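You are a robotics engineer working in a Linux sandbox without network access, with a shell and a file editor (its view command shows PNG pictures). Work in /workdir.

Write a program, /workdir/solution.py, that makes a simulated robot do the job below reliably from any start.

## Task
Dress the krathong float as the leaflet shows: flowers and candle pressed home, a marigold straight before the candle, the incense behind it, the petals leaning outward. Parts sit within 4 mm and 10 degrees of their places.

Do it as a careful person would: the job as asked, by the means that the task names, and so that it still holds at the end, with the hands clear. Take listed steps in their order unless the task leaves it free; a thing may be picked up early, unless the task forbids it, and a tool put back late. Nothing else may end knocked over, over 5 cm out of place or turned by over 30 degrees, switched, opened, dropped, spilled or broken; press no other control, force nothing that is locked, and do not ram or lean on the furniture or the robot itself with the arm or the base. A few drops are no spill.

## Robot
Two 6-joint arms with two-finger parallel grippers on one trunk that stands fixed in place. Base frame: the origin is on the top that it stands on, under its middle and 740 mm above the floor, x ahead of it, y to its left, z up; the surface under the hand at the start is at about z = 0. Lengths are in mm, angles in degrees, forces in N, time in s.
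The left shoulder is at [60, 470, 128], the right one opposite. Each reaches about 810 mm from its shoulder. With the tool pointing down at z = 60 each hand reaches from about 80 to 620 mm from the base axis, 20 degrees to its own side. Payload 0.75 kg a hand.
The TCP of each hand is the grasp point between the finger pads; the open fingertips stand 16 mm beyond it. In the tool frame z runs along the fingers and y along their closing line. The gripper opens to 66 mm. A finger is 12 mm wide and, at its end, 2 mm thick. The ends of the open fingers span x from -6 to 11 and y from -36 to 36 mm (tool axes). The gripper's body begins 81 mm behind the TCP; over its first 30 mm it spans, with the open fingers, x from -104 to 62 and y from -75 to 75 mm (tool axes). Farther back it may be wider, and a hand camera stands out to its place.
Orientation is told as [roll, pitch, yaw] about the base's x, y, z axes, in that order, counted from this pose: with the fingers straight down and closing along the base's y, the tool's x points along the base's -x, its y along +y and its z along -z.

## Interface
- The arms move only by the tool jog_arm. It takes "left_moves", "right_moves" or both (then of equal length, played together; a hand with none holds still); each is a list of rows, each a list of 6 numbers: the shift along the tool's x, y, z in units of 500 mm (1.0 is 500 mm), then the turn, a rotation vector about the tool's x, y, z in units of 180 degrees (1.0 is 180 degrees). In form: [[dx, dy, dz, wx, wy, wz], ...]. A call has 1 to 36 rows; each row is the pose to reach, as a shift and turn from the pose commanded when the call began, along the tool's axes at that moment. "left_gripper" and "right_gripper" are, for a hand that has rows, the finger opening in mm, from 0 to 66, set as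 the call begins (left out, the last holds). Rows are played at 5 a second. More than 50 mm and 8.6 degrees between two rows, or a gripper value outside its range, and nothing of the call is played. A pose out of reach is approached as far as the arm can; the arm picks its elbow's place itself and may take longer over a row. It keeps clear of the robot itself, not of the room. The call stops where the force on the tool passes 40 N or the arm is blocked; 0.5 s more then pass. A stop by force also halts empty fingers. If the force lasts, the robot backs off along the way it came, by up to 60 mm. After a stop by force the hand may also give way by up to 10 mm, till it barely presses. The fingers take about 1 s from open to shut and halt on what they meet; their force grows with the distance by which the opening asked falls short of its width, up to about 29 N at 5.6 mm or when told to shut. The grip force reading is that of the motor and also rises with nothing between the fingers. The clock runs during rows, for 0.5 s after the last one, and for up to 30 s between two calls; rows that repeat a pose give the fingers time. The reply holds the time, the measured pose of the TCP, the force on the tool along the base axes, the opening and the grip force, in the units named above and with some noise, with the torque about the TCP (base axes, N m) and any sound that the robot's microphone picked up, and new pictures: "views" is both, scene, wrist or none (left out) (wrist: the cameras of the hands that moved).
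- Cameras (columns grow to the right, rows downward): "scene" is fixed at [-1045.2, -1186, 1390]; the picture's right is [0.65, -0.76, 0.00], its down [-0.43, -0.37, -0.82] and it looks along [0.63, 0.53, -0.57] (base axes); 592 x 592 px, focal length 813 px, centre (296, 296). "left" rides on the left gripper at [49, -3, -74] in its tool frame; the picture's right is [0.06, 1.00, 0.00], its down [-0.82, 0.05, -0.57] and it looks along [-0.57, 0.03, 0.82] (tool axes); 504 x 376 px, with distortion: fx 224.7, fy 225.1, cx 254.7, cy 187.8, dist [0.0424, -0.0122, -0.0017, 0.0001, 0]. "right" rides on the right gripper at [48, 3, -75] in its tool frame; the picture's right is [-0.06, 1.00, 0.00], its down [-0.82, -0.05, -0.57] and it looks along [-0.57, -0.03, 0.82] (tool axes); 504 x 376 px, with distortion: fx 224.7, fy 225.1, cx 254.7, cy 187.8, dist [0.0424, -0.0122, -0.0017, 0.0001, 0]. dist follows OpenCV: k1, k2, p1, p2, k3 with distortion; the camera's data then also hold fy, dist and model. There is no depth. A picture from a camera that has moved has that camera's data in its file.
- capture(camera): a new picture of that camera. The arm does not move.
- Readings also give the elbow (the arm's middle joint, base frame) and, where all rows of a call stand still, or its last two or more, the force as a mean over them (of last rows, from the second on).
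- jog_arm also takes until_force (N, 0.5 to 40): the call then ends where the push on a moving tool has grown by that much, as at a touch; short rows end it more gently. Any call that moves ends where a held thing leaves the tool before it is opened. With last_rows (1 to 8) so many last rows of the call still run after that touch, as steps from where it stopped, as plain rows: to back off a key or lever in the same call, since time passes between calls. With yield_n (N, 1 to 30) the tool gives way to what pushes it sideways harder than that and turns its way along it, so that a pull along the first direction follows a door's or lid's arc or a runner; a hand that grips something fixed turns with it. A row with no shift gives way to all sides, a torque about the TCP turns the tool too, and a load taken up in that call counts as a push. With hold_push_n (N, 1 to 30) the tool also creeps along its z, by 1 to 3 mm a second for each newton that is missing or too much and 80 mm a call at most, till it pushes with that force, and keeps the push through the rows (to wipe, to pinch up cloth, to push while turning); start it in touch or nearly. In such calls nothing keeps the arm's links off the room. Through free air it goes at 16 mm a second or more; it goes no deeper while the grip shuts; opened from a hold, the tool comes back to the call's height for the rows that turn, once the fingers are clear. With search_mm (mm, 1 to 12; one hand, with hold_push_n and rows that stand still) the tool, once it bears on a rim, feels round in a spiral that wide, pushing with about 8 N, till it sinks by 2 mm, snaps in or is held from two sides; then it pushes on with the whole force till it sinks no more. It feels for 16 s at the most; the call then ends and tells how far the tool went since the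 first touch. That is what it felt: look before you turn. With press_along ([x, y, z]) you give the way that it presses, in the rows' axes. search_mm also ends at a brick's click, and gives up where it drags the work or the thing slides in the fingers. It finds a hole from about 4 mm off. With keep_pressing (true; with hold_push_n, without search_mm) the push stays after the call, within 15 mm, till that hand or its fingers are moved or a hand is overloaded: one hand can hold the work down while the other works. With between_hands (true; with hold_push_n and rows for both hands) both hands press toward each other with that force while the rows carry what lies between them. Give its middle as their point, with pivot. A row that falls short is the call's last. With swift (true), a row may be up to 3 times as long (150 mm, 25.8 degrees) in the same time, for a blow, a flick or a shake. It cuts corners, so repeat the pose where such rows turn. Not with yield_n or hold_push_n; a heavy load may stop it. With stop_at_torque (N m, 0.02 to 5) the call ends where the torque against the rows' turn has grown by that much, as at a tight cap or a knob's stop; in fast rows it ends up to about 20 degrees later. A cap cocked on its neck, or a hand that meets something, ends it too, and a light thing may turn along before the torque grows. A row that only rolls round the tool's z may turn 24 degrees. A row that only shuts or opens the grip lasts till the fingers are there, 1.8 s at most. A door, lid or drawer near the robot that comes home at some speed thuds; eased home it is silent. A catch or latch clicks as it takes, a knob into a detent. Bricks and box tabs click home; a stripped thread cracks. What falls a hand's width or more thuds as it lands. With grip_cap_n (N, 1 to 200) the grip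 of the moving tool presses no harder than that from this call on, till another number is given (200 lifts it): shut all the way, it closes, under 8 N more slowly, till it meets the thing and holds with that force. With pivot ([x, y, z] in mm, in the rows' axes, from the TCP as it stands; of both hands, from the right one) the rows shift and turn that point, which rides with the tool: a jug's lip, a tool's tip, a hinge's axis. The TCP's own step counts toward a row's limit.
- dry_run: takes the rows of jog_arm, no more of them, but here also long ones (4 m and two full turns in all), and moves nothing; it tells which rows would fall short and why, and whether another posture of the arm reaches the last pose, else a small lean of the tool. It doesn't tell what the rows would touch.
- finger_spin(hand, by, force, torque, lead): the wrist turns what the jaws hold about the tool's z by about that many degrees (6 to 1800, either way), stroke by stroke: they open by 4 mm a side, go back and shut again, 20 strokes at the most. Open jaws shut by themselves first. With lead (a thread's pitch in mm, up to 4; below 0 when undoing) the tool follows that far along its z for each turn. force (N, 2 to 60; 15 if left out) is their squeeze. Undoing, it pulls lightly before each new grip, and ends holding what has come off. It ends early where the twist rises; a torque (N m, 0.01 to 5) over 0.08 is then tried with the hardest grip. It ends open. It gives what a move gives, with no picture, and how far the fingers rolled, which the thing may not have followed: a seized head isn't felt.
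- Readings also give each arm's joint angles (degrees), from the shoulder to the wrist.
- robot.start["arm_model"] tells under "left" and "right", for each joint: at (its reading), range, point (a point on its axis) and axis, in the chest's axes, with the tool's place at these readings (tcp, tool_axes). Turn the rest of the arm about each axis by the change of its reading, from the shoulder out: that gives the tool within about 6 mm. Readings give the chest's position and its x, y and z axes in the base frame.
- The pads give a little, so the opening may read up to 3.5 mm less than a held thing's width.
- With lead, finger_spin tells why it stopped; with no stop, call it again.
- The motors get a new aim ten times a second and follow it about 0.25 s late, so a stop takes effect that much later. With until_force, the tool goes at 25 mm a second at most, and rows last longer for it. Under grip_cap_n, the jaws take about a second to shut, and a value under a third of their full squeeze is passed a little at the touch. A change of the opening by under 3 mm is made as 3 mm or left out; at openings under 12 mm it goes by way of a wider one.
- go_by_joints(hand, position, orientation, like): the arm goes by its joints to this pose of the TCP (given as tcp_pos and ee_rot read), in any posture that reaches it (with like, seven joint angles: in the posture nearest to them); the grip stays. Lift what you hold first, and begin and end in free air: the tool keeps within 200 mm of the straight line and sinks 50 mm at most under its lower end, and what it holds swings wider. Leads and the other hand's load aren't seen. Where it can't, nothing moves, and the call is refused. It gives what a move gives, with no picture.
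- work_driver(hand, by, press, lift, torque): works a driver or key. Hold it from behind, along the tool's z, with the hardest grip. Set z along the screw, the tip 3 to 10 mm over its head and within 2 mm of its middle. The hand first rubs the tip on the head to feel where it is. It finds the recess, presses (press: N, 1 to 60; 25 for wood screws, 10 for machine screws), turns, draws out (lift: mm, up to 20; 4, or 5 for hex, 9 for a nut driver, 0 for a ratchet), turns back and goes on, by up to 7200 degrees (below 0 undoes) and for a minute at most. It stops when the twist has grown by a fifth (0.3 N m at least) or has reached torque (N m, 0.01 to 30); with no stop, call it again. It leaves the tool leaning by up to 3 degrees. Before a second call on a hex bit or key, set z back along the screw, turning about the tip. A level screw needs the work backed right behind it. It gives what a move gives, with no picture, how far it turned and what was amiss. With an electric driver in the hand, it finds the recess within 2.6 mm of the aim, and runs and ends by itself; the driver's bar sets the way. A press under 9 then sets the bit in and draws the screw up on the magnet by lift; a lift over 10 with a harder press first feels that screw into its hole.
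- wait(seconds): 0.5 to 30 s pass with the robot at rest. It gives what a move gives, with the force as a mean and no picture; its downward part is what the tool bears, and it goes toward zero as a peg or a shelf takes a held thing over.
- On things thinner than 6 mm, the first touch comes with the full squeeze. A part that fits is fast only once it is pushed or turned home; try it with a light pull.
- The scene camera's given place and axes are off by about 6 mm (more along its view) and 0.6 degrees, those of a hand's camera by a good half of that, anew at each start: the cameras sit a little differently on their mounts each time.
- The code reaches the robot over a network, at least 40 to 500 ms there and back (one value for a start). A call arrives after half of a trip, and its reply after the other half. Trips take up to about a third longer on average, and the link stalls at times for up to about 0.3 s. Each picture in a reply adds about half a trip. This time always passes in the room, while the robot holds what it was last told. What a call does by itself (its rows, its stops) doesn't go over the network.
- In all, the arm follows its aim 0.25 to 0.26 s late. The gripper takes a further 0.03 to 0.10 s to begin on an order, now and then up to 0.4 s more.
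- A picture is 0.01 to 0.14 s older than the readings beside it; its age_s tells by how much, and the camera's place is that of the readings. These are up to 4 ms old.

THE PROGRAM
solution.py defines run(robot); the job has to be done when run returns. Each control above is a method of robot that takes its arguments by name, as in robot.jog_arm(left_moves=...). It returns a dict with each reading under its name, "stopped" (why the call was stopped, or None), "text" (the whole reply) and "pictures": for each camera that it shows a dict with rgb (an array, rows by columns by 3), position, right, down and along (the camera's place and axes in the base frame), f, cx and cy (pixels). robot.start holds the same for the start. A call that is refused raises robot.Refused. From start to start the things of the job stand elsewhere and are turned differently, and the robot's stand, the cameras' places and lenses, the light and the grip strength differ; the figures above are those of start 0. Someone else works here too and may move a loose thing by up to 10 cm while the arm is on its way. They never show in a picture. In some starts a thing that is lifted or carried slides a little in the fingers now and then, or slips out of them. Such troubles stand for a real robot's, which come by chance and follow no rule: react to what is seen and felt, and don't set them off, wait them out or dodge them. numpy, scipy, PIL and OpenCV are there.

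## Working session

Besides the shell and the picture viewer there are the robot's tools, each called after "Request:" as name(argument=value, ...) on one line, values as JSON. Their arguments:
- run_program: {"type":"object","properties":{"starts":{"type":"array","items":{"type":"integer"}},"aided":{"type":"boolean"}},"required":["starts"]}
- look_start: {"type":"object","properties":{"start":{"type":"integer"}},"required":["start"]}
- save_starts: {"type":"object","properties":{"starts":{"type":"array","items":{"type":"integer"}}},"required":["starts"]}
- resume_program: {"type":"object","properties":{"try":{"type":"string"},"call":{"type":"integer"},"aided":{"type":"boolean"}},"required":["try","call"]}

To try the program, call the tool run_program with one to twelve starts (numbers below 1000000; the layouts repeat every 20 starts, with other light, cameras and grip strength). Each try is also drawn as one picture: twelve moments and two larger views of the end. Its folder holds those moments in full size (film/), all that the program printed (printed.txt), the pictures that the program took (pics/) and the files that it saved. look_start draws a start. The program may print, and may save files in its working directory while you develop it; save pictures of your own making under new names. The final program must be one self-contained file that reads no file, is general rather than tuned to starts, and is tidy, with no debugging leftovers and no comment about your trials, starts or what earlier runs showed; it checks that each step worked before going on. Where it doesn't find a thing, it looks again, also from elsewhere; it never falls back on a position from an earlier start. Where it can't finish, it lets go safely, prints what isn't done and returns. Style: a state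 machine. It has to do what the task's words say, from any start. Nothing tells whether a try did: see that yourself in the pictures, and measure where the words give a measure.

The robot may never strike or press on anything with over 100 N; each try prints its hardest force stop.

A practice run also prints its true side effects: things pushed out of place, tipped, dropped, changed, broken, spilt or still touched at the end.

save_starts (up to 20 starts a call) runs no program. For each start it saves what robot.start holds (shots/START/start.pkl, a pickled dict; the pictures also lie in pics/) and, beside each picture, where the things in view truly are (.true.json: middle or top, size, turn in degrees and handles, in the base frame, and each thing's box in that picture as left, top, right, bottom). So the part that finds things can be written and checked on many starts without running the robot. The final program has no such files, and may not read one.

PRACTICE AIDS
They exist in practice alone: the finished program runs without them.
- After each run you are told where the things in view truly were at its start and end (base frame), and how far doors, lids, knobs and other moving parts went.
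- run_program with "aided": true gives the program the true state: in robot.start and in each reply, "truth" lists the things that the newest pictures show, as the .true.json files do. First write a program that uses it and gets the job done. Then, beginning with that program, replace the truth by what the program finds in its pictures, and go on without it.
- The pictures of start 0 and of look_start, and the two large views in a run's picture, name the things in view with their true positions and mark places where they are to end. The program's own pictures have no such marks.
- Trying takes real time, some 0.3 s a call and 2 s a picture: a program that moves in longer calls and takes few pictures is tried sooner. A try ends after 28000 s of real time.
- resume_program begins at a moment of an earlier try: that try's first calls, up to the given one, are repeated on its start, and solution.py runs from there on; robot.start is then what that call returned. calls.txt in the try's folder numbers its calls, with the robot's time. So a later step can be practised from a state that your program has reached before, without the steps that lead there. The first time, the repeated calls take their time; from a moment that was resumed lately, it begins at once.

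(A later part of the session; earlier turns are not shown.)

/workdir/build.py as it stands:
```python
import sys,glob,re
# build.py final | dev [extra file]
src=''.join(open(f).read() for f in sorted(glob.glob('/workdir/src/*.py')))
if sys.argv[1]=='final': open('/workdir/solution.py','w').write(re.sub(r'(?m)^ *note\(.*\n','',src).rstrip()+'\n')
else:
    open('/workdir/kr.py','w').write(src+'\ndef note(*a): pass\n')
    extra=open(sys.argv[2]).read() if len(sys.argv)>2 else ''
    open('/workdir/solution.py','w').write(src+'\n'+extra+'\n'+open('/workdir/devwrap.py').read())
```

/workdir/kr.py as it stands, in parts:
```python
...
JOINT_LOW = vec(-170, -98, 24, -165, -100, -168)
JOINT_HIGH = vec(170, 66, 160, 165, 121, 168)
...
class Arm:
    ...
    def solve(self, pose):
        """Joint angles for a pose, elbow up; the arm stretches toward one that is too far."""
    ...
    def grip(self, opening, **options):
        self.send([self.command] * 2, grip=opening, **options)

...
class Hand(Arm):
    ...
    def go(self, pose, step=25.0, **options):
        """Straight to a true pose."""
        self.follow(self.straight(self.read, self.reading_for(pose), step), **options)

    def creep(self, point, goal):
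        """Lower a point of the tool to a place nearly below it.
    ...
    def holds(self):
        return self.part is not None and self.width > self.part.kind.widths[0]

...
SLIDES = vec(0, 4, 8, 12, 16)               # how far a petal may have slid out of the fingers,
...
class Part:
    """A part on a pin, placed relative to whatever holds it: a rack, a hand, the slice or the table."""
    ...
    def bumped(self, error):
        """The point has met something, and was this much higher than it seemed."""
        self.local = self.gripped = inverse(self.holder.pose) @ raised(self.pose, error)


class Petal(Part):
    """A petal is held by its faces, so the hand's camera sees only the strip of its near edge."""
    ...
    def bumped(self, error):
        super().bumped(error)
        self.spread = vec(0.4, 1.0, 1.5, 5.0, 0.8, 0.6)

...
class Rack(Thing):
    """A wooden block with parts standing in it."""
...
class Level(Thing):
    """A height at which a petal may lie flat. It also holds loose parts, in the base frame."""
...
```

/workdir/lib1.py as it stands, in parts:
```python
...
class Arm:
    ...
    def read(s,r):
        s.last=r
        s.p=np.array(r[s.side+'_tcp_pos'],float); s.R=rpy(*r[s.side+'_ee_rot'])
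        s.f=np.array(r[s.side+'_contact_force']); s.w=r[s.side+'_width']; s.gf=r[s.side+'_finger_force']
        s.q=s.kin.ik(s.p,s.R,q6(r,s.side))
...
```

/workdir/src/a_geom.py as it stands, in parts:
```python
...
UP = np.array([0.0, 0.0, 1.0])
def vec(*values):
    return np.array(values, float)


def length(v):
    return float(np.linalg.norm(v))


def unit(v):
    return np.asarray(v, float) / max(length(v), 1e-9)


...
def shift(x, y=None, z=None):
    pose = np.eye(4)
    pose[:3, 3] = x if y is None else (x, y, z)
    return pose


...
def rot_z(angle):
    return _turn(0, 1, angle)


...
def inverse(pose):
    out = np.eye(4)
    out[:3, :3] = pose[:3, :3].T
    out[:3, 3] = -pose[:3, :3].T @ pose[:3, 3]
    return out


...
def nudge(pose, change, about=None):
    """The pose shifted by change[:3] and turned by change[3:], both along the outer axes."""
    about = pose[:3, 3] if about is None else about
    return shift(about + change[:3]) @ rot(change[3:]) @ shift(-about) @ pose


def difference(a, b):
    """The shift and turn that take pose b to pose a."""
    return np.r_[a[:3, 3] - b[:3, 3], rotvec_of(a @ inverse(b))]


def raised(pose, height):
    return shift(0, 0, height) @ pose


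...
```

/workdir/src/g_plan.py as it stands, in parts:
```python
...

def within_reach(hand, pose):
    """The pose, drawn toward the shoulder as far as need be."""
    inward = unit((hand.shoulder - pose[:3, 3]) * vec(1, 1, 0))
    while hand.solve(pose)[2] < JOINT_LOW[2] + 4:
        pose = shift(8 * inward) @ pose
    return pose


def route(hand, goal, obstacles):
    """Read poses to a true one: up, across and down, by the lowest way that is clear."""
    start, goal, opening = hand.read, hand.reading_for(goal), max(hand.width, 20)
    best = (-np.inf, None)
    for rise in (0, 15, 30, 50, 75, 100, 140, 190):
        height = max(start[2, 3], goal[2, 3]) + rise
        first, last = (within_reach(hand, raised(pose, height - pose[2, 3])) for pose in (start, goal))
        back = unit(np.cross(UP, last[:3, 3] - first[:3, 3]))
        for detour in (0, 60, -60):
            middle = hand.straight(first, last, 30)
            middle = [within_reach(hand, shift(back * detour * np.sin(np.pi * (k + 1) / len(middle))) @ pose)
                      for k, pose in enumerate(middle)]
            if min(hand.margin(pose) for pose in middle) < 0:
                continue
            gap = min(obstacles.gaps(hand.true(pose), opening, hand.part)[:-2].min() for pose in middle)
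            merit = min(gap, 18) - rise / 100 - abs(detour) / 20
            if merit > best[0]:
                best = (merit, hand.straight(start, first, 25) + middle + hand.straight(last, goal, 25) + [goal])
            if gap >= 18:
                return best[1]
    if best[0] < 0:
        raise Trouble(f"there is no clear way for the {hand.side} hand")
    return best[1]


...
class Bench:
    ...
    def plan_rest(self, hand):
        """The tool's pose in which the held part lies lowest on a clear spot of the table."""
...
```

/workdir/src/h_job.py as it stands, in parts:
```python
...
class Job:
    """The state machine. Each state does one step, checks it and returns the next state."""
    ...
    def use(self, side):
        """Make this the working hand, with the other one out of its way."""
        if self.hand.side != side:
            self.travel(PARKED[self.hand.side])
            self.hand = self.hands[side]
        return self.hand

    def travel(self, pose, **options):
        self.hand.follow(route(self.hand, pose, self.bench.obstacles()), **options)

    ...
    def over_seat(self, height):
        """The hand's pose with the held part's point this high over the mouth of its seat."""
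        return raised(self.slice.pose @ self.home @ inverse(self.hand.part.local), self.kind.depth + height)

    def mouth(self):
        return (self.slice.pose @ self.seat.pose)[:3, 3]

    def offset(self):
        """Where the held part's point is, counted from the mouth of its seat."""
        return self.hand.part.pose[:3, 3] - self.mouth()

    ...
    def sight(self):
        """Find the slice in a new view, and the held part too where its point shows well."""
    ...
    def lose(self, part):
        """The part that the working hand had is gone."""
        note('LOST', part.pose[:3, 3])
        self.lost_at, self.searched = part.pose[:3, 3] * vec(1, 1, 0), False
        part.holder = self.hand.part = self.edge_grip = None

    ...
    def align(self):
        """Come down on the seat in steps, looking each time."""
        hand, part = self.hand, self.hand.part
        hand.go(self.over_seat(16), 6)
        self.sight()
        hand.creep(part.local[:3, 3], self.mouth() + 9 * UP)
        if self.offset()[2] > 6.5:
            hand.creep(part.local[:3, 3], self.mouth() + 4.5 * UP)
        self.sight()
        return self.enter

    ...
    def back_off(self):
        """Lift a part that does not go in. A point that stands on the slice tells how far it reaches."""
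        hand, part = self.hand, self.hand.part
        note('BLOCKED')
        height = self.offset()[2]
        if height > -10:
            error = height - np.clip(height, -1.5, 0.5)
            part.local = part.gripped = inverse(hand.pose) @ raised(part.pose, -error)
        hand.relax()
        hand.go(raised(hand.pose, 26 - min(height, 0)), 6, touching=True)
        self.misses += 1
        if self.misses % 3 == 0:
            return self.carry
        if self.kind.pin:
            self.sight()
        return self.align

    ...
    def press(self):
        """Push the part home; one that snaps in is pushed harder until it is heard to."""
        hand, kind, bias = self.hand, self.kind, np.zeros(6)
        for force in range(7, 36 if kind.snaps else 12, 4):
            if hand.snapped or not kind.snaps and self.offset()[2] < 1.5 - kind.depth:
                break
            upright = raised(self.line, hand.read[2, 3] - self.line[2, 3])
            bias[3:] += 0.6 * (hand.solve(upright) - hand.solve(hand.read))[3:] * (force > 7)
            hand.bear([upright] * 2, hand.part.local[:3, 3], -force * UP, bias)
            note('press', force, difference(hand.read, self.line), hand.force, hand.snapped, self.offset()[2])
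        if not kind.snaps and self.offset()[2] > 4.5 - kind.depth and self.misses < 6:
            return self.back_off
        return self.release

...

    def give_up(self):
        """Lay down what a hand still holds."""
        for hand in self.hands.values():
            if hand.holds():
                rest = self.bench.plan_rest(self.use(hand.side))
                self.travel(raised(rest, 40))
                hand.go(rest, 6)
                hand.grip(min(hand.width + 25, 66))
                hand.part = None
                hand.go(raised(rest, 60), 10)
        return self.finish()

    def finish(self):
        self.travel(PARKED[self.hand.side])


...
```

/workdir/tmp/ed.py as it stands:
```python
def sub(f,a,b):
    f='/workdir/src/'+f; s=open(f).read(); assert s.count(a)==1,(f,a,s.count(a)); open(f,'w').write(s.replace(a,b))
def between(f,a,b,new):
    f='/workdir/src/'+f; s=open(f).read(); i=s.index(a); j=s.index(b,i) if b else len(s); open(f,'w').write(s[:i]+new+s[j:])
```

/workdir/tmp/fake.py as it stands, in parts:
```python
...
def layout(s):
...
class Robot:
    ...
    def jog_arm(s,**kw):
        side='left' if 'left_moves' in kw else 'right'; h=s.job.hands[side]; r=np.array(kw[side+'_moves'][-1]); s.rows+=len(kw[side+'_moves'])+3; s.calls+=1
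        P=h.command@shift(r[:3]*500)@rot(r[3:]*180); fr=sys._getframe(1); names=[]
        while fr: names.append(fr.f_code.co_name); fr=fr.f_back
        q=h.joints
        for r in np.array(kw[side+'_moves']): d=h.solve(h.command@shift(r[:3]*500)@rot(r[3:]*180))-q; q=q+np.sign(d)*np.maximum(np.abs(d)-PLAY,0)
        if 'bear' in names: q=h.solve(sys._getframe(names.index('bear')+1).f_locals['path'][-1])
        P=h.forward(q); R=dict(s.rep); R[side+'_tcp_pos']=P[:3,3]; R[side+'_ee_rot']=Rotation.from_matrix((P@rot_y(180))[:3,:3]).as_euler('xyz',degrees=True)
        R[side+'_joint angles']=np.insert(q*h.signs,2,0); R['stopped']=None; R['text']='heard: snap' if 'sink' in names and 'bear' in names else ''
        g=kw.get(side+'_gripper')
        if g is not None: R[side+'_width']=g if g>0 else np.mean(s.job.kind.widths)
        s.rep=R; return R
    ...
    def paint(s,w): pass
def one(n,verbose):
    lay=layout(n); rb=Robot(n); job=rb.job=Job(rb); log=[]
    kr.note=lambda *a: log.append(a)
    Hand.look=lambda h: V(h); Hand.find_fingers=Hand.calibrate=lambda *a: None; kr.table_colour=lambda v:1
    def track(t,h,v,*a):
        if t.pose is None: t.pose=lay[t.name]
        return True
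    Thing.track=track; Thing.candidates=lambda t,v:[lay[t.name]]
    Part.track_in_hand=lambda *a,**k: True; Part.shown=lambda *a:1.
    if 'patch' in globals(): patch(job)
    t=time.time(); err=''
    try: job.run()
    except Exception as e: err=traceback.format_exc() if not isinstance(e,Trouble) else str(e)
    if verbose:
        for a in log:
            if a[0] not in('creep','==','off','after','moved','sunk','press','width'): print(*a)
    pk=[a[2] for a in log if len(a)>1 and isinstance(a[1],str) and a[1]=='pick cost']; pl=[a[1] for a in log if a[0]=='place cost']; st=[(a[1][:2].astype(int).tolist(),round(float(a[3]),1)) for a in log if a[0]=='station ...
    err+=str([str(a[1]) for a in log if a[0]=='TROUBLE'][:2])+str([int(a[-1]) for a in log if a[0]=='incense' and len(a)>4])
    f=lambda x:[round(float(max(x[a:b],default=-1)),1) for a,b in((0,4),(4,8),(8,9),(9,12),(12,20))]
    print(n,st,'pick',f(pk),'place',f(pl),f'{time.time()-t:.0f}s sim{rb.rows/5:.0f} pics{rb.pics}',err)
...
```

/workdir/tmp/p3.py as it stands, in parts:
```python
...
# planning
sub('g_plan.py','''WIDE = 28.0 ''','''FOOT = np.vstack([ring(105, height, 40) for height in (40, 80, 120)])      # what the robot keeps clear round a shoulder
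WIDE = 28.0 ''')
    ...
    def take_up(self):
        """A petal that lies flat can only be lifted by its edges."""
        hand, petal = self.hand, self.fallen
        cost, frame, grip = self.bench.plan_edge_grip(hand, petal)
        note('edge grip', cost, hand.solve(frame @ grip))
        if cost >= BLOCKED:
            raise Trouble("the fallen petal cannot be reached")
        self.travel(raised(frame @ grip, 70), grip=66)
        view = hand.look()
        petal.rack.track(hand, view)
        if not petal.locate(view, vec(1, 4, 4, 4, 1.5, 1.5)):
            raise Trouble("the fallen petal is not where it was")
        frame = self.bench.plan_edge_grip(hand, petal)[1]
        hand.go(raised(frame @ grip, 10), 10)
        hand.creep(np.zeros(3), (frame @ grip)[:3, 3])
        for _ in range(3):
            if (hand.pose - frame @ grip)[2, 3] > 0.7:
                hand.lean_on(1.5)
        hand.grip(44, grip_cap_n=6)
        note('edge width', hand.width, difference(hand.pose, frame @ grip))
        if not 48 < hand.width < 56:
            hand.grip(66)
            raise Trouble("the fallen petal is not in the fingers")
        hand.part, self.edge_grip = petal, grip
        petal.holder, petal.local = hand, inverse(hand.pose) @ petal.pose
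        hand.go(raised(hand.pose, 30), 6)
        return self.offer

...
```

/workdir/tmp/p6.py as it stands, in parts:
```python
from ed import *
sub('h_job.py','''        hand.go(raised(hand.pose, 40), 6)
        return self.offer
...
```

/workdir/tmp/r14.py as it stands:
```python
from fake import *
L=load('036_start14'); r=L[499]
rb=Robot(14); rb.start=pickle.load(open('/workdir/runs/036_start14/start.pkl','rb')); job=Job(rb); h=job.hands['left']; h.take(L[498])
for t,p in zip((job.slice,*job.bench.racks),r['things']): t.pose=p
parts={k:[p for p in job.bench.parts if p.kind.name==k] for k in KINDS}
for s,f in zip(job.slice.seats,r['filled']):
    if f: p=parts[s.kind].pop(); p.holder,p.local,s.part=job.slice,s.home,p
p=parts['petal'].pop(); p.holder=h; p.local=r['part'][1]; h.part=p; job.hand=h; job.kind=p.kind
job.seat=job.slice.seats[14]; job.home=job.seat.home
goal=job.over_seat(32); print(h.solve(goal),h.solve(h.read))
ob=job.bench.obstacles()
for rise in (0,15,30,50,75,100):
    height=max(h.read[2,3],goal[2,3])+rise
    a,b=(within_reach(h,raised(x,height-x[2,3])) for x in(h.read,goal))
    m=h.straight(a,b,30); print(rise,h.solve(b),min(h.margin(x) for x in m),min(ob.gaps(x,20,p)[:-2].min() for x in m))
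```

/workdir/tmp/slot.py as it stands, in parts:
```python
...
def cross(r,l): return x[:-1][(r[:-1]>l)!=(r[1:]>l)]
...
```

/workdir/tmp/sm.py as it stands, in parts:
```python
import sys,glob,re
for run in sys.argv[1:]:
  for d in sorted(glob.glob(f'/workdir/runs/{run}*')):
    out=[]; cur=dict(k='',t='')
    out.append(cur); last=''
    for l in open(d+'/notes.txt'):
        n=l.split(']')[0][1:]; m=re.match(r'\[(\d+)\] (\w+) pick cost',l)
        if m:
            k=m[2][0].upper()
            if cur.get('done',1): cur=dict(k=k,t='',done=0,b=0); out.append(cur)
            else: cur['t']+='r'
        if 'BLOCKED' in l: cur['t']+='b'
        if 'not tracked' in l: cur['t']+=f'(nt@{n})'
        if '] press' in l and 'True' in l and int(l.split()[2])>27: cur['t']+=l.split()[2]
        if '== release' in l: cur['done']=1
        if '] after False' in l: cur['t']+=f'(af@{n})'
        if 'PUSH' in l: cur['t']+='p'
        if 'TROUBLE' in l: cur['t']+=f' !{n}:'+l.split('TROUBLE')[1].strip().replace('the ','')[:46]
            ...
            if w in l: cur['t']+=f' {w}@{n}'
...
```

```bash
cd /workdir/tmp; python - <<'E'
from ed import *
between('g_plan.py','def within_reach','def route','''def within_reach(hand, pose):
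    """The pose, leant outward and drawn toward the shoulder as far as wrist and elbow need."""
    inward = unit((hand.shoulder - pose[:3, 3]) * vec(1, 1, 0))
    for _ in range(100):
        joints = hand.solve(pose)
        if joints[4] > JOINT_HIGH[4] - 3:
            pose = nudge(pose, np.r_[0, 0, 0, 2 * np.cross(UP, inward)])
        elif joints[2] < JOINT_LOW[2] + 4:
            pose = shift(8 * inward) @ pose
        else:
            break
    return pose


''')
sub('h_job.py','''        hand.go(self.over_seat(16), 6)
        self.sight()
        hand.creep(part.local[:3, 3], self.mouth() + 9 * UP)
''','''        for _ in range(3):
            aim = self.over_seat(16)
            hand.go(aim, 6)
            self.sight()
            if length(difference(self.over_seat(16), aim)) < 4:
                break
        hand.creep(part.local[:3, 3], self.mouth() + 9 * UP)
''')
sub('h_job.py','''        height = self.offset()[2]
        if height > -10:
            error = height - np.clip(height, -1.5, 0.5)
            part.local = part.gripped = inverse(hand.pose) @ raised(part.pose, -error)
''','''        height = self.offset()[2]
        part.bumped((np.clip(height, -1.5, 0.5) - height) * (height > -5))
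''')
sub('h_job.py','''        self.misses += 1
        if self.misses % 3 == 0:
            return self.carry
''','''        self.misses += 1
        if self.misses == 7 and self.kind.name == "petal":
            return self.lay_down
        if self.misses % 3 == 0:
            return self.carry
''')
sub('h_job.py','''            if hand.snapped or not kind.snaps and self.offset()[2] < 1.5 - kind.depth:''',
'''            if hand.snapped or not kind.snaps and self.offset()[2] < 1.5 - kind.depth and hand.force[2] > 5:''')
between('h_job.py','    def give_up(self):','    def finish','''    def lay_down(self):
        """Lay the held part on a clear spot of the table; a petal can be taken up afresh from there."""
        hand = self.hand
        rest = self.bench.plan_rest(hand)
        self.travel(raised(rest, 40))
        hand.go(rest, 6)
        hand.grip(min(hand.width + 25, 66))
        self.lose(hand.part)
        hand.go(within_reach(hand, raised(rest, 60)), 10)
        return self.choose

    def give_up(self):
        for hand in self.hands.values():
            if hand.holds():
                self.use(hand.side)
                self.lay_down()
        return self.finish()

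''')
E
cd ..; python build.py dev; cd tmp; python r14.py; python - <<'E'
s=open('fake.py').read()
s=s.replace("Part.track_in_hand=lambda *a,**k: True; Part.shown=lambda *a:1.","Part.track_in_hand=lambda *a,**k: True; Part.shown=lambda *a:1.; Part.stands=Petal.stands=lambda *a:True; Level.candidates=lambda *a:[]; Rack.rise=lambda *a:0")
s=s.replace("def one(n,verbose):\n    lay=layout(n); rb=Robot(n); job=rb.job=Job(rb); log=[]","""def one(n,verbose):
    lay=layout(n%20); rb=Robot(n%20); job=rb.job=Job(rb); log=[]
    if n>=20:
        g=np.random.default_rng(n); lay['slice']=lay['slice']@rot_z(g.uniform(0,360))
        for h in job.hands.values(): h.offsets=g.normal(size=6)*vec(.7,.8,.8,3,2,4)
        d=shift(*g.normal(size=2)*10,0); lay={k:d@v for k,v in lay.items()}""")
s=s.replace("R['text']='heard: snap' if 'sink' in names and 'bear' in names else ''","R['text']='heard: snap' if 'press' in names and 'bear' in names else ''")
s=s.replace("R[side+'_width']=g if g>0 else np.mean(s.job.kind.widths)","R[side+'_width']=g if not('pick' in names and 'grip' in names) else np.mean(s.job.kind.widths)")
s=s.replace("""st=[(a[1][:2].astype(int).tolist(),round(float(a[3]),1)) for a in log if a[0]=='station']""","""st=[(a[1][:2],round(float(a[4]),1)) for a in log if a[0]=='drag']""")
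s=s.replace("+str([int(a[-1]) for a in log if a[0]=='incense' and len(a)>4])","")
open('fake.py','w').write(s)
E
time python fake.py 14 15 34
```

```text
[-71.3  38.3  55.4  -0.3 113.8 156.1] [-59.7  -8.1 103.3   1.8  77.5   2.9]
0 [-71.3  30.3  51.6  -0.3 115.6 156.1] 5.397409420504417 0.2514770896325018
15 [-71.3  29.2  50.2  -0.4 116.1 156.1] 4.877089255670327 10.541998644338364
30 [-71.3  28.2  48.6  -0.4 116.8 156.1] 4.249413945758036 21.703794079994985
50 [-71.3  25.9  47.9  -0.4 115.7 156.1] 5.2662967225547845 40.90956139562291
75 [-71.3  24.4  45.   -0.4 116.2 156.1] 4.830704923025124 65.39345047061771
100 [-71.3  23.5  41.2  -0.4 116.9 156.1] 4.078998394084692 66.9323299746444
14 [('sl', 0.5), ('pe', 0.0)] pick [0.6, 3.0, 0.0, 0.0, 12.8] place [0.3, 2.1, 0.0, 0.0, 0.0] 11s sim738 pics135 []
15 [('sl', 0.2), ('pe', 0.2)] pick [0.6, 3.1, 0.0, 0.0, 12.2] place [0.3, 2.1, 0.0, 0.0, 0.2] 10s sim710 pics135 []
34 [('sl', 0.4), ('pe', 0.0)] pick [0.6, 2.8, 0.0, 0.0, 12.8] place [0.3, 2.4, 0.0, 0.0, 0.0] 10s sim724 pics135 []
real	0m30.839s
user	0m30.920s
sys	0m0.100s
```

```bash
cd /workdir/tmp
(nohup python fake.py $(seq 20 119) > fake1.txt 2>&1 &); echo
```

```text
(no output)
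```

Request:
run_program(starts=[15,14,41,42,43,44], aided=true)

```text
start 15: the program ran to its end; ended at 1005 s after 604 calls; force stops 0; side effects: none; picture: runs/037_start15/film.png
truly, at the start (base frame, mm): banana trunk slice middle [216.0, 136.0, 18.0], turned 109.0 degrees; folded leaf petal middle [194.0, 407.0, 50.0], turned -84.0 degrees; folded leaf petal middle [204.0, 318.0, 50.0], turned -84.0 degrees; folded leaf petal middle [252.0, 414.0, 50.0], turned -84.0 degrees; folded leaf petal middle [261.0, 324.0, 50.0], turned -84.0 degrees; folded leaf petal middle [309.0, 420.0, 50.0], turned -84.0 degrees; folded leaf petal middle [319.0, 330.0, 50.0], turned -84.0 degrees; folded leaf petal middle [367.0, 426.0, 50.0], turned -84.0 degrees; folded leaf petal middle [377.0, 337.0, 50.0], turned -84.0 degrees; incense stick middle [225.0, -247.0, 74.0], turned -73.0 degrees; incense stick middle [273.0, -232.0, 74.0], turned -73.0 degrees; incense stick middle [321.0, -217.0, 74.0], turned -73.0 degrees; marigold flower middle [182.0, -50.0, 28.0], turned -83.0 degrees; globe amaranth flower middle [189.0, -104.0, 27.0], turned -83.0 degrees; marigold flower middle [237.0, -43.0, 28.0], turned -83.0 degrees; globe amaranth flower middle [243.0, -98.0, 27.0], turned -83.0 degrees
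truly, at the end (base frame, mm): banana trunk slice middle [238.0, 101.0, 18.0], turned 108.0 degrees; folded leaf petal middle [231.0, 14.0, 60.0], turned -4.0 degrees; folded leaf petal middle [295.0, 35.0, 60.0], turned 41.0 degrees; folded leaf petal middle [172.0, 44.0, 60.0], turned -49.0 degrees; folded leaf petal middle [324.0, 95.0, 60.0], turned 86.0 degrees; folded leaf petal middle [151.0, 108.0, 60.0], turned -94.0 degrees; folded leaf petal middle [304.0, 157.0, 60.0], turned 131.0 degrees; folded leaf petal middle [181.0, 167.0, 60.0], turned -139.0 degrees; folded leaf petal middle [244.0, 188.0, 60.0], turned 176.0 degrees; incense stick middle [235.0, 78.0, 84.0], turned -132.0 degrees; incense stick middle [223.0, 97.0, 84.0], turned -155.0 degrees; incense stick middle [222.0, 117.0, 84.0], turned 178.0 degrees; marigold flower middle [221.0, 151.0, 38.0], turned -160.0 degrees; globe amaranth flower middle [261.0, 148.0, 37.0], turned -155.0 degrees; marigold flower middle [187.0, 84.0, 38.0], turned -47.0 degrees; globe amaranth flower middle [214.0, 54.0, 37.0], turned -39.0 degrees
[602] == choose
[602] == finish

start 14: the program ran to its end; ended at 822 s after 552 calls; force stops 0; side effects: none; picture: runs/037_start14/film.png
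truly, at the start (base frame, mm): banana trunk slice middle [255.0, 78.0, 18.0], turned 104.0 degrees; folded leaf petal middle [205.0, 431.0, 50.0], turned -106.0 degrees; folded leaf petal middle [180.0, 344.0, 50.0], turned -106.0 degrees; folded leaf petal middle [261.0, 414.0, 50.0], turned -106.0 degrees; folded leaf petal middle [236.0, 328.0, 50.0], turned -106.0 degrees; folded leaf petal middle [317.0, 398.0, 50.0], turned -106.0 degrees; folded leaf petal middle [292.0, 312.0, 50.0], turned -106.0 degrees; folded leaf petal middle [372.0, 382.0, 50.0], turned -106.0 degrees; folded leaf petal middle [347.0, 296.0, 50.0], turned -106.0 degrees; incense stick middle [275.0, -270.0, 74.0], turned -99.0 degrees; incense stick middle [324.0, -277.0, 74.0], turned -99.0 degrees; incense stick middle [374.0, -285.0, 74.0], turned -99.0 degrees; marigold flower middle [264.0, -72.0, 28.0], turned -95.0 degrees; globe amaranth flower middle [260.0, -127.0, 27.0], turned -95.0 degrees; marigold flower middle [319.0, -77.0, 28.0], turned -95.0 degrees; globe amaranth flower middle [315.0, -132.0, 27.0], turned -95.0 degrees
truly, at the end (base frame, mm): banana trunk slice middle [224.0, 109.0, 18.0], turned 98.0 degrees; folded leaf petal middle [202.0, 25.0, 60.0], turned -15.0 degrees; folded leaf petal middle [149.0, 65.0, 60.0], turned -60.0 degrees; folded leaf petal middle [268.0, 33.0, 60.0], turned 30.0 degrees; folded leaf petal middle [140.0, 130.0, 60.0], turned -105.0 degrees; folded leaf petal middle [300.0, 152.0, 60.0], turned 120.0 degrees; folded leaf petal middle [308.0, 85.0, 60.0], turned 75.0 degrees; folded leaf petal middle [247.0, 192.0, 60.0], turned 165.0 degrees; folded leaf petal middle [181.0, 184.0, 60.0], turned -150.0 degrees; incense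 stick middle [217.0, 86.0, 84.0], turned -150.0 degrees; incense stick middle [203.0, 108.0, 84.0], turned 173.0 degrees; incense stick middle [209.0, 121.0, 84.0], turned 156.0 degrees; marigold flower middle [217.0, 161.0, 38.0], turned 176.0 degrees; globe amaranth flower middle [257.0, 151.0, 37.0], turned -165.0 degrees; marigold flower middle [172.0, 102.0, 38.0], turned 42.0 degrees; globe amaranth flower middle [192.0, 66.0, 37.0], turned -57.0 degrees
[550] == choose
[550] == finish

start 41: the program ran to its end; ended at 960 s after 556 calls; force stops 0; side effects: none; picture: runs/037_start41/film.png
truly, at the start (base frame, mm): banana trunk slice middle [243.0, 61.0, 18.0], turned 148.0 degrees; folded leaf petal middle [274.0, 422.0, 50.0], turned -115.0 degrees; folded leaf petal middle [236.0, 340.0, 50.0], turned -115.0 degrees; folded leaf petal middle [326.0, 397.0, 50.0], turned -115.0 degrees; folded leaf petal middle [288.0, 316.0, 50.0], turned -115.0 degrees; folded leaf petal middle [379.0, 373.0, 50.0], turned -115.0 degrees; folded leaf petal middle [341.0, 291.0, 50.0], turned -115.0 degrees; folded leaf petal middle [431.0, 348.0, 50.0], turned -115.0 degrees; folded leaf petal middle [393.0, 267.0, 50.0], turned -115.0 degrees; incense stick middle [252.0, -302.0, 74.0], turned -79.0 degrees; incense stick middle [301.0, -293.0, 74.0], turned -79.0 degrees; incense stick middle [350.0, -283.0, 74.0], turned -79.0 degrees; marigold flower middle [194.0, -130.0, 28.0], turned -83.0 degrees; globe amaranth flower middle [201.0, -184.0, 27.0], turned -83.0 degrees; marigold flower middle [249.0, -123.0, 28.0], turned -83.0 degrees; globe amaranth flower middle [256.0, -177.0, 27.0], turned -83.0 degrees
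truly, at the end (base frame, mm): banana trunk slice middle [232.0, 106.0, 18.0], turned 148.0 degrees; folded leaf petal middle [162.0, 56.0, 60.0], turned -54.0 degrees; folded leaf petal middle [218.0, 21.0, 60.0], turned -9.0 degrees; folded leaf petal middle [283.0, 36.0, 60.0], turned 36.0 degrees; folded leaf petal middle [318.0, 93.0, 60.0], turned 81.0 degrees; folded leaf petal middle [181.0, 177.0, 60.0], turned -144.0 degrees; folded leaf petal middle [302.0, 157.0, 60.0], turned 126.0 degrees; folded leaf petal middle [247.0, 192.0, 60.0], turned 171.0 degrees; incense stick middle [245.0, 86.0, 84.0], turned 171.0 degrees; incense stick middle [220.0, 87.0, 84.0], turned 136.0 degrees; incense stick middle [212.0, 102.0, 84.0], turned 63.0 degrees; marigold flower middle [260.0, 151.0, 38.0], turned -144.0 degrees; globe amaranth flower middle [180.0, 94.0, 37.0], turned 121.0 degrees; marigold flower middle [204.0, 61.0, 38.0], turned -69.0 degrees; globe amaranth flower middle [244.0, 55.0, 37.0], turned 124.0 degrees; marigold flower middle [187.0, 135.0, 38.0], turned -135.0 degrees
[555] == choose
[555] == finish

start 42: the program ran to its end; ended at 882 s after 562 calls; force stops 0; side effects: none; picture: runs/037_start42/film.png
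truly, at the start (base frame, mm): banana trunk slice middle [270.0, 68.0, 18.0], turned 80.0 degrees; folded leaf petal middle [181.0, 343.0, 50.0], turned -101.0 degrees; folded leaf petal middle [165.0, 254.0, 50.0], turned -101.0 degrees; folded leaf petal middle [239.0, 332.0, 50.0], turned -101.0 degrees; folded leaf petal middle [222.0, 243.0, 50.0], turned -101.0 degrees; folded leaf petal middle [296.0, 321.0, 50.0], turned -101.0 degrees; folded leaf petal middle [279.0, 233.0, 50.0], turned -101.0 degrees; folded leaf petal middle [353.0, 311.0, 50.0], turned -101.0 degrees; folded leaf petal middle [336.0, 222.0, 50.0], turned -101.0 degrees; incense stick middle [259.0, -296.0, 74.0], turned -67.0 degrees; incense stick middle [305.0, -277.0, 74.0], turned -67.0 degrees; incense stick middle [351.0, -257.0, 74.0], turned -67.0 degrees; marigold flower middle [258.0, -122.0, 28.0], turned -89.0 degrees; globe amaranth flower middle [259.0, -177.0, 27.0], turned -89.0 degrees; marigold flower middle [313.0, -121.0, 28.0], turned -89.0 degrees; globe amaranth flower middle [314.0, -176.0, 27.0], turned -89.0 degrees
truly, at the end (base frame, mm): banana trunk slice middle [218.0, 84.0, 18.0], turned 73.0 degrees; folded leaf petal middle [226.0, -2.0, 60.0], turned 5.0 degrees; folded leaf petal middle [285.0, 28.0, 60.0], turned 50.0 degrees; folded leaf petal middle [163.0, 17.0, 60.0], turned -40.0 degrees; folded leaf petal middle [132.0, 76.0, 60.0], turned -85.0 degrees; folded leaf petal middle [151.0, 140.0, 60.0], turned -130.0 degrees; folded leaf petal middle [305.0, 91.0, 60.0], turned 95.0 degrees; folded leaf petal middle [274.0, 151.0, 60.0], turned 140.0 degrees; folded leaf petal middle [211.0, 171.0, 60.0], turned -175.0 degrees; incense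 stick middle [202.0, 67.0, 84.0], turned 103.0 degrees; incense stick middle [204.0, 91.0, 84.0], turned 80.0 degrees; incense stick middle [214.0, 108.0, 84.0], turned 50.0 degrees; marigold flower middle [234.0, 135.0, 38.0], turned 175.0 degrees; globe amaranth flower middle [242.0, 37.0, 37.0], turned 95.0 degrees; marigold flower middle [167.0, 100.0, 38.0], turned -127.0 degrees; globe amaranth flower middle [265.0, 109.0, 37.0], turned 106.0 degrees
[561] == choose
[561] == finish

start 43: the program ran to its end; ended at 888 s after 626 calls; force stops 0; side effects: none; picture: runs/037_start43/film.png
truly, at the start (base frame, mm): banana trunk slice middle [201.0, 23.0, 18.0], turned 131.0 degrees; folded leaf petal middle [147.0, 294.0, 50.0], turned -73.0 degrees; folded leaf petal middle [173.0, 208.0, 50.0], turned -73.0 degrees; folded leaf petal middle [203.0, 311.0, 50.0], turned -73.0 degrees; folded leaf petal middle [229.0, 225.0, 50.0], turned -73.0 degrees; folded leaf petal middle [258.0, 328.0, 50.0], turned -73.0 degrees; folded leaf petal middle [284.0, 241.0, 50.0], turned -73.0 degrees; folded leaf petal middle [314.0, 344.0, 50.0], turned -73.0 degrees; folded leaf petal middle [340.0, 258.0, 50.0], turned -73.0 degrees; incense stick middle [269.0, -354.0, 74.0], turned -91.0 degrees; incense stick middle [319.0, -355.0, 74.0], turned -91.0 degrees; incense stick middle [369.0, -356.0, 74.0], turned -91.0 degrees; marigold flower middle [141.0, -176.0, 28.0], turned -89.0 degrees; globe amaranth flower middle [141.0, -231.0, 27.0], turned -89.0 degrees; marigold flower middle [196.0, -175.0, 28.0], turned -89.0 degrees; globe amaranth flower middle [196.0, -230.0, 27.0], turned -89.0 degrees
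truly, at the end (base frame, mm): banana trunk slice middle [215.0, 87.0, 18.0], turned 115.0 degrees; folded leaf petal middle [157.0, 23.0, 60.0], turned -43.0 degrees; folded leaf petal middle [151.0, 145.0, 60.0], turned -133.0 degrees; folded leaf petal middle [280.0, 29.0, 60.0], turned 47.0 degrees; folded leaf petal middle [219.0, 0.0, 60.0], turned 2.0 degrees; folded leaf petal middle [129.0, 84.0, 60.0], turned -88.0 degrees; folded leaf petal middle [302.0, 91.0, 60.0], turned 92.0 degrees; folded leaf petal middle [212.0, 174.0, 60.0], turned -178.0 degrees; folded leaf petal middle [274.0, 151.0, 60.0], turned 137.0 degrees; incense stick middle [209.0, 67.0, 84.0], turned -117.0 degrees; incense stick middle [195.0, 81.0, 84.0], turned -148.0 degrees; incense stick middle [193.0, 97.0, 84.0], turned 147.0 degrees; marigold flower middle [193.0, 135.0, 38.0], turned -119.0 degrees; globe amaranth flower middle [265.0, 69.0, 37.0], turned -126.0 degrees; marigold flower middle [238.0, 39.0, 38.0], turned 62.0 degrees; globe amaranth flower middle [166.0, 105.0, 37.0], turned -3.0 degrees
[625] == choose
[625] == finish

start 44: the program ran to its end; ended at 1096 s after 674 calls; force stops 0; side effects: none; picture: runs/037_start44/film.png
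truly, at the start (base frame, mm): banana trunk slice middle [357.0, 110.0, 18.0], turned -7.0 degrees; folded leaf petal middle [154.0, 364.0, 50.0], turned -73.0 degrees; folded leaf petal middle [180.0, 277.0, 50.0], turned -73.0 degrees; folded leaf petal middle [210.0, 380.0, 50.0], turned -73.0 degrees; folded leaf petal middle [236.0, 294.0, 50.0], turned -73.0 degrees; folded leaf petal middle [266.0, 397.0, 50.0], turned -73.0 degrees; folded leaf petal middle [291.0, 310.0, 50.0], turned -73.0 degrees; folded leaf petal middle [321.0, 413.0, 50.0], turned -73.0 degrees; folded leaf petal middle [347.0, 327.0, 50.0], turned -73.0 degrees; incense stick middle [361.0, -288.0, 74.0], turned -100.0 degrees; marigold flower middle [248.0, -35.0, 28.0], turned -113.0 degrees; globe amaranth flower middle [226.0, -86.0, 27.0], turned -113.0 degrees; marigold flower middle [298.0, -56.0, 28.0], turned -113.0 degrees; globe amaranth flower middle [277.0, -107.0, 27.0], turned -113.0 degrees; marigold flower middle [349.0, -78.0, 28.0], turned -113.0 degrees; globe amaranth flower middle [328.0, -128.0, 27.0], turned -113.0 degrees
truly, at the end (base frame, mm): banana trunk slice middle [256.0, 126.0, 18.0], turned -36.0 degrees; folded leaf petal middle [236.0, 42.0, 60.0], turned -13.0 degrees; folded leaf petal middle [172.0, 146.0, 60.0], turned -103.0 degrees; folded leaf petal middle [183.0, 80.0, 60.0], turned -58.0 degrees; folded leaf petal middle [341.0, 105.0, 60.0], turned 77.0 degrees; folded leaf petal middle [301.0, 52.0, 60.0], turned 32.0 degrees; folded leaf petal middle [211.0, 200.0, 60.0], turned -148.0 degrees; folded leaf petal middle [276.0, 211.0, 60.0], turned 167.0 degrees; folded leaf petal middle [330.0, 172.0, 60.0], turned 122.0 degrees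; incense stick middle [280.0, 129.0, 84.0], turned -164.0 degrees; incense stick middle [271.0, 141.0, 84.0], turned -157.0 degrees; incense stick middle [253.0, 145.0, 84.0], turned 124.0 degrees; marigold flower middle [225.0, 83.0, 38.0], turned -151.0 degrees; globe amaranth flower middle [309.0, 134.0, 37.0], turned 142.0 degrees; marigold flower middle [213.0, 157.0, 38.0], turned 24.0 degrees; globe amaranth flower middle [204.0, 118.0, 37.0], turned -102.0 degrees
[673] == choose
[673] == finish
```

```bash
cd /workdir/tmp; for s in 15 14 41 42 43 44; do python sm.py 037_start$s | cut -c1-330; grep -h "Not \|drag \|PUSH\|LOST\|after False" ../runs/037_start$s/notes.txt | cut -c1-100; done; cut -c1-200 fake1.txt | grep -v "\[\]$"; wc -l fake1.txt
```

```text
037_start15 602  M M M M A A A A C I I Ib Pb P Pbbb P P P P P drag petal@570r
[42] drag slice [ 21.  -43.8   0. ] cost 0.18
[570] drag petal rack [ 26. -15.   0.] cost 0.2
037_start14 550  M M M M A A A A C I I I P P P P P P P P drag petal@518r
[344] drag slice [-21.1  38.7   0. ] cost 0.36
[518] drag petal rack [29.  -7.8  0. ] cost 0.0
037_start41 555  M M M M A A A A C I I I P P P P P P P P
[42] drag slice [  5.9 -48.7   0. ] cost 0.01
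[359] drag slice [-19.7  93.6   0. ] cost 0.33
037_start42 561  M M M M A A A A C I I Ib P P P P P P P P
[42] drag slice [-36.8 -53.5   0. ] cost 0.06
[370] drag slice [-9.3 73.5  0. ] cost 0.39
037_start43 625  M M M M Ab A A A C I I Ibbb Pbbb P P P Pb P P P
[394] drag slice [31.8 58.5  0. ] cost 0.45
037_start44 673  M M M M(nt@133)r A Ab A A C I I Ibbbbbbbbb FOUND@481 P P P P P P P P
[42] drag slice [-122.8   -5.3    0. ] cost 0.38
[483] drag slice [-3.6 47.7  0. ] cost 0.35
100 fake1.txt
```

```bash
cd /workdir/tmp; awk -F'[][]' '$2>=335 && $2<=490' ../runs/037_start44/notes.txt | grep -v "agree\|== \|creep\|probe" | cut -c1-140 | sed 's/doubt.*//' | head -150
```

```text
[335] sunk -14.32 [4.3 8.3 2.1] 3.8
[336] sunk -19.38 [5.  8.5 1.4] 3.8
[337] sunk -22.77 [ 0.2 -1.7  1.6] 3.8
[338] press 7 [  0.3  -2.1 -14.9  -0.6  -1.1   0.2] [-3.1 -5.   9.4] False -23.17
[342] slice [242.5  75.9] -32.5 trim [-0. -0. -0.] n 324 
[342] after True 0.75
[342] incense pick cost 0.04 [ 249.9 -269.     4. ] [  33.2    3.7  116.7   18.8   81.4 -143.7] 91.12
[344] stick rack [ 277.1 -274. ] -10.5 trim [ 0.4 -0.1  0.5] n 122 
[344] moved [ 2.7 -0.4  0.   0.   0.  -1. ] shown 0.99
[347] width 3.2 [ 0.1 -0.4 -1.6 -1.1  1.6 -0.5]
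[349] rise [ 0.9 -1.3  0.4 -0.5  0.1  0.8] [2.1 0.7 0.5 3.9 1.  0.2] 129
[350] place cost 0.03 seat 9 [ 60.9  37.9  57.4  27.1  71.9 -67.7]
[352] slice [242.7  75.8] -32.5 trim [0.2 0.  0. ] n 389 
[352] off [ 3.9 -7.1 23.4] turn [-2.5 -0.2  0.4]
[354] slice [242.8  75.9] -32.4 trim [ 0.1  0.  -0. ] n 373 
[354] off [ 0.4  1.7 22.6] turn [ 0.7 -0.3 -0.1]
[357] slice [242.9  75.8] -32.4 trim [ 0.1  0.  -0. ] n 393 
[357] off [ 0.8 -1.7  4.2] turn [-1.1  0.3  0. ]
[359] entered [ 0.1  1.9 -0.7] [1.2 1.3 5. ]
[359] BLOCKED
[362] slice [242.8  76. ] -32.5 trim [ 0.2  0.  -0. ] n 294 
[362] off [ 0.9  5.4 40.8] turn [ 0.4  0.4 -0.1]
[364] slice [242.7  75.9] -32.4 trim [ 0.1  0.  -0. ] n 389 
[364] off [-0.8 -1.3 10.3] turn [-0.3  0.2 -0.1]
[367] slice [242.8  75.8] -32.4 trim [ 0.1  0.  -0. ] n 393 
[367] off [ 1.2 -1.   3.4] turn [-0.8  0.2 -0.2]
[370] entered [ 0.5  3.2 -0.7] [-0.3 -2.1  4.8]
[370] BLOCKED
[373] slice [242.8  76. ] -32.4 trim [ 0.  0. -0.] n 362 
[373] off [ 1.5  2.3 25.9] turn [-0.7  0.6 -0.8]
[375] slice [242.8  75.9] -32.4 trim [ 0.2  0.1 -0. ] n 392 
[375] off [ 0.4 -1.8 10.6] turn [-0.4 -0.   0.2]
[378] slice [242.7  75.9] -32.4 trim [ 0.3  0.1 -0. ] n 392 
[378] off [1.5 2.2 6.8] turn [ 0.1  0.1 -0.4]
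[381] entered [-0.4  4.2 -0.7] [-2.  -4.4  6. ]
[381] BLOCKED
[383] place cost 0.03 seat 9 [ 60.9  38.   57.3  27.1  72.  -67.8]
[385] slice [242.8  76.1] -32.5 trim [ 0.1  0.1 -0. ] n 350 
[385] off [-1.2 -1.9 35.5] turn [-0.7  0.1  0.3]
[387] slice [242.8  76. ] -32.4 trim [ 0.   0.1 -0. ] n 368 
[387] off [-0.9  2.  23.8] turn [ 0.4 -0.1  0.1]
[390] slice [242.8  75.7] -32.4 trim [-0.   0.1 -0. ] n 399 
[390] off [-0.  -2.7  0. ] turn [-1.8  0.3  0.3]
[394] entered [ 0.7  3.1 -1. ] [-3.5 -5.   4.6]
[394] BLOCKED
[397] slice [242.7  75.9] -32.5 trim [ 0.2  0.  -0. ] n 295 
[397] in hand [-1.1 -0.  -0.1  0.6  2.7 -0. ] slide 0.0 40 60 [ 0. -0.]
[397] off [ 3.8  2.5 37.4] turn [-2.6 -0.5 -0.1]
[399] slice [242.8  75.7] -32.4 trim [ 0.2  0.  -0. ] n 373 
[399] in hand [-1.1 -0.2 -0.2  0.3  2.7 -0. ] slide 0.0 37 47 [ 0. -0.]
[399] off [-0.4 -1.  12.9] turn [-0.3 -0.4 -0.2]
[402] slice [242.7  75.8] -32.4 trim [ 0.3  0.  -0. ] n 385 
[402] off [ 0.3 -1.   3.2] turn [-0.8 -0.2 -0.3]
[405] entered [ 0.9  1.8 -1.1] [-3.8 -6.1  4.1]
[405] BLOCKED
[408] slice [242.9  76. ] -32.4 trim [ 0.4  0.1 -0. ] n 320 
[408] off [ 2.   1.9 25.5] turn [-0.6  0.4 -1.8]
[410] slice [243.   75.9] -32.4 trim [ 0.1  0.1 -0. ] n 374 
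[410] in hand [-0.1 -0.  -0.1  0.2  0.2 -0. ] slide 0.0 40 55 [0.1 0. ]
[410] off [ 0.4 -1.2 14.1] turn [-0.6 -0.2  0.1]
[413] slice [242.8  75.9] -32.4 trim [ 0.   0.1 -0. ] n 390 
[413] off [ 0.2 -1.8  3.2] turn [-1.2  0.1  0.1]
[416] entered [ 0.9  3.5 -1.5] [1.  1.5 6. ]
[416] BLOCKED
[418] place cost 0.05 seat 9 [ 60.3  36.8  60.4  30.2  69.2 -70.5]
[420] slice [242.8  76. ] -32.5 trim [ 0.2  0.1 -0. ] n 279 
[420] off [-0.9 -1.9 41.9] turn [-0.5 -0.1  0.5]
[422] slice [242.8  76.1] -32.4 trim [ 0.2  0.1 -0. ] n 332 
[422] off [-0.3  3.7 21.9] turn [ 0.6 -0.1 -0. ]
[425] slice [242.8  75.9] -32.4 trim [ 0.   0.1 -0. ] n 382 
[425] off [ 0.9 -2.   1.9] turn [-1.6  0.2 -0.1]
[427] entered [-0.3  1.9 -1.4] [-0.7 -1.7  4.2]
[427] BLOCKED
[430] slice [242.9  76. ] -32.5 trim [-0.  0. -0.] n 266 
[430] in hand [-0.2  0.1  0.  -0.1  1.7  0. ] slide 0.0 41 42 [ 0. -0.]
[430] off [ 3.8  4.2 31.2] turn [-1.8 -0.4 -1.1]
[432] slice [242.8  75.9] -32.4 trim [ 0.   0.1 -0. ] n 350 
[432] off [-0.8 -0.2 15.3] turn [ 0.  -0.1  0.1]
[435] slice [242.8  75.8] -32.5 trim [ 0.2  0.1 -0. ] n 357 
[435] off [2.1 1.1 6.9] turn [-0.3 -0.2 -0.4]
[438] entered [-0.1  2.2 -1.1] [-3.1 -4.8  4.3]
[438] BLOCKED
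[441] slice [242.7  75.8] -32.4 trim [ 0.3  0.  -0. ] n 287 
[441] off [ 0.   2.3 27.2] turn [-0.6  0.8 -0.9]
[443] slice [242.8  75.8] -32.4 trim [ 0.2  0.  -0. ] n 349 
[443] in hand [-0.1 -0.   0.1 -0.4  0.6  0. ] slide 0.0 43 54 [ 0.1 -0. ]
[443] off [ 0.6 -1.3 14.8] turn [-0.3 -0.8  0.2]
[446] slice [242.6  75.8] -32.4 trim [ 0.2  0.  -0. ] n 380 
[446] off [ 0.8 -1.   3.6] turn [-1.1 -0.2 -0.1]
[450] entered [ 0.5  3.4 -1.2] [-3.7 -7.5  4.9]
[450] BLOCKED
[452] place cost 0.07 seat 9 [ 59.6  36.5  61.8  33.1  68.1 -72.5]
[454] slice [242.7  75.9] -32.5 trim [ 0.2  0.  -0. ] n 262 
[454] off [ 0.3  2.9 33.3] turn [ 0.2 -0.4  0.3]
[456] slice [242.7  75.9] -32.4 trim [ 0.2  0.1 -0. ] n 345 
[456] in hand [-0.2  0.   0.1 -0.2  0.4  0. ] slide 0.0 38 43 [ 0. -0.]
[456] off [-0.5 -2.9 15. ] turn [-0.5 -0.2  0.1]
[459] slice [242.7  75.8] -32.3 trim [ 0.1  0.  -0. ] n 357 
[459] off [ 0.4 -0.1  5.2] turn [-0.3  0.2 -0.9]
[460] entered [-1.4  1.4 -5.1] [-3.6 -5.1  1.1]
[461] sunk -15.1 [4.4 8.5 0.9] 3.8
[462] sunk -20.99 [4.7 8.2 0.5] 3.8
[463] sunk -23.25 [5. 9. 5.] 3.8
[464] press 7 [  0.8  -6.  -18.2  -0.8  -1.5   0.5] [-3.1 -3.7 10.7] False -23.42
[468] slice [242.7  75.7] -32.4 trim [ 0.1  0.1 -0. ] n 338 
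[468] after True 0.89
[471] slice [263.6  77.3] -32.5 trim [-0.5  0.1  0.2] n 416 
[477] petal rack [257.3 352.7] 17.2 trim [ 2.4 -0.1 -0. ] n 257 
[479] petal rack [258.6 353.7] 17.2 trim [ 2.  -0.1  0.2] n 227 
[481] petal rack [259.8 354.7] 17.2 trim [ 1.4 -0.2  0.1] n 129 
[481] FOUND [174. 265.] 90.0 2.6 0
[483] petal rack [258.  352.8] 17.2 trim [0.8 0.1 0.1] n 83 
[483] locate [23, 23] 68 0 [ 1.9 -7.2  5. ] [-0.   2.9 -0.8 -1.9  0.  -0.1]
[483] drag slice [-3.6 47.7  0. ] cost 0.35
[485] slice [262.8  77. ] -32.7 trim [-0.3  0.1 -0.1] n 301 
```

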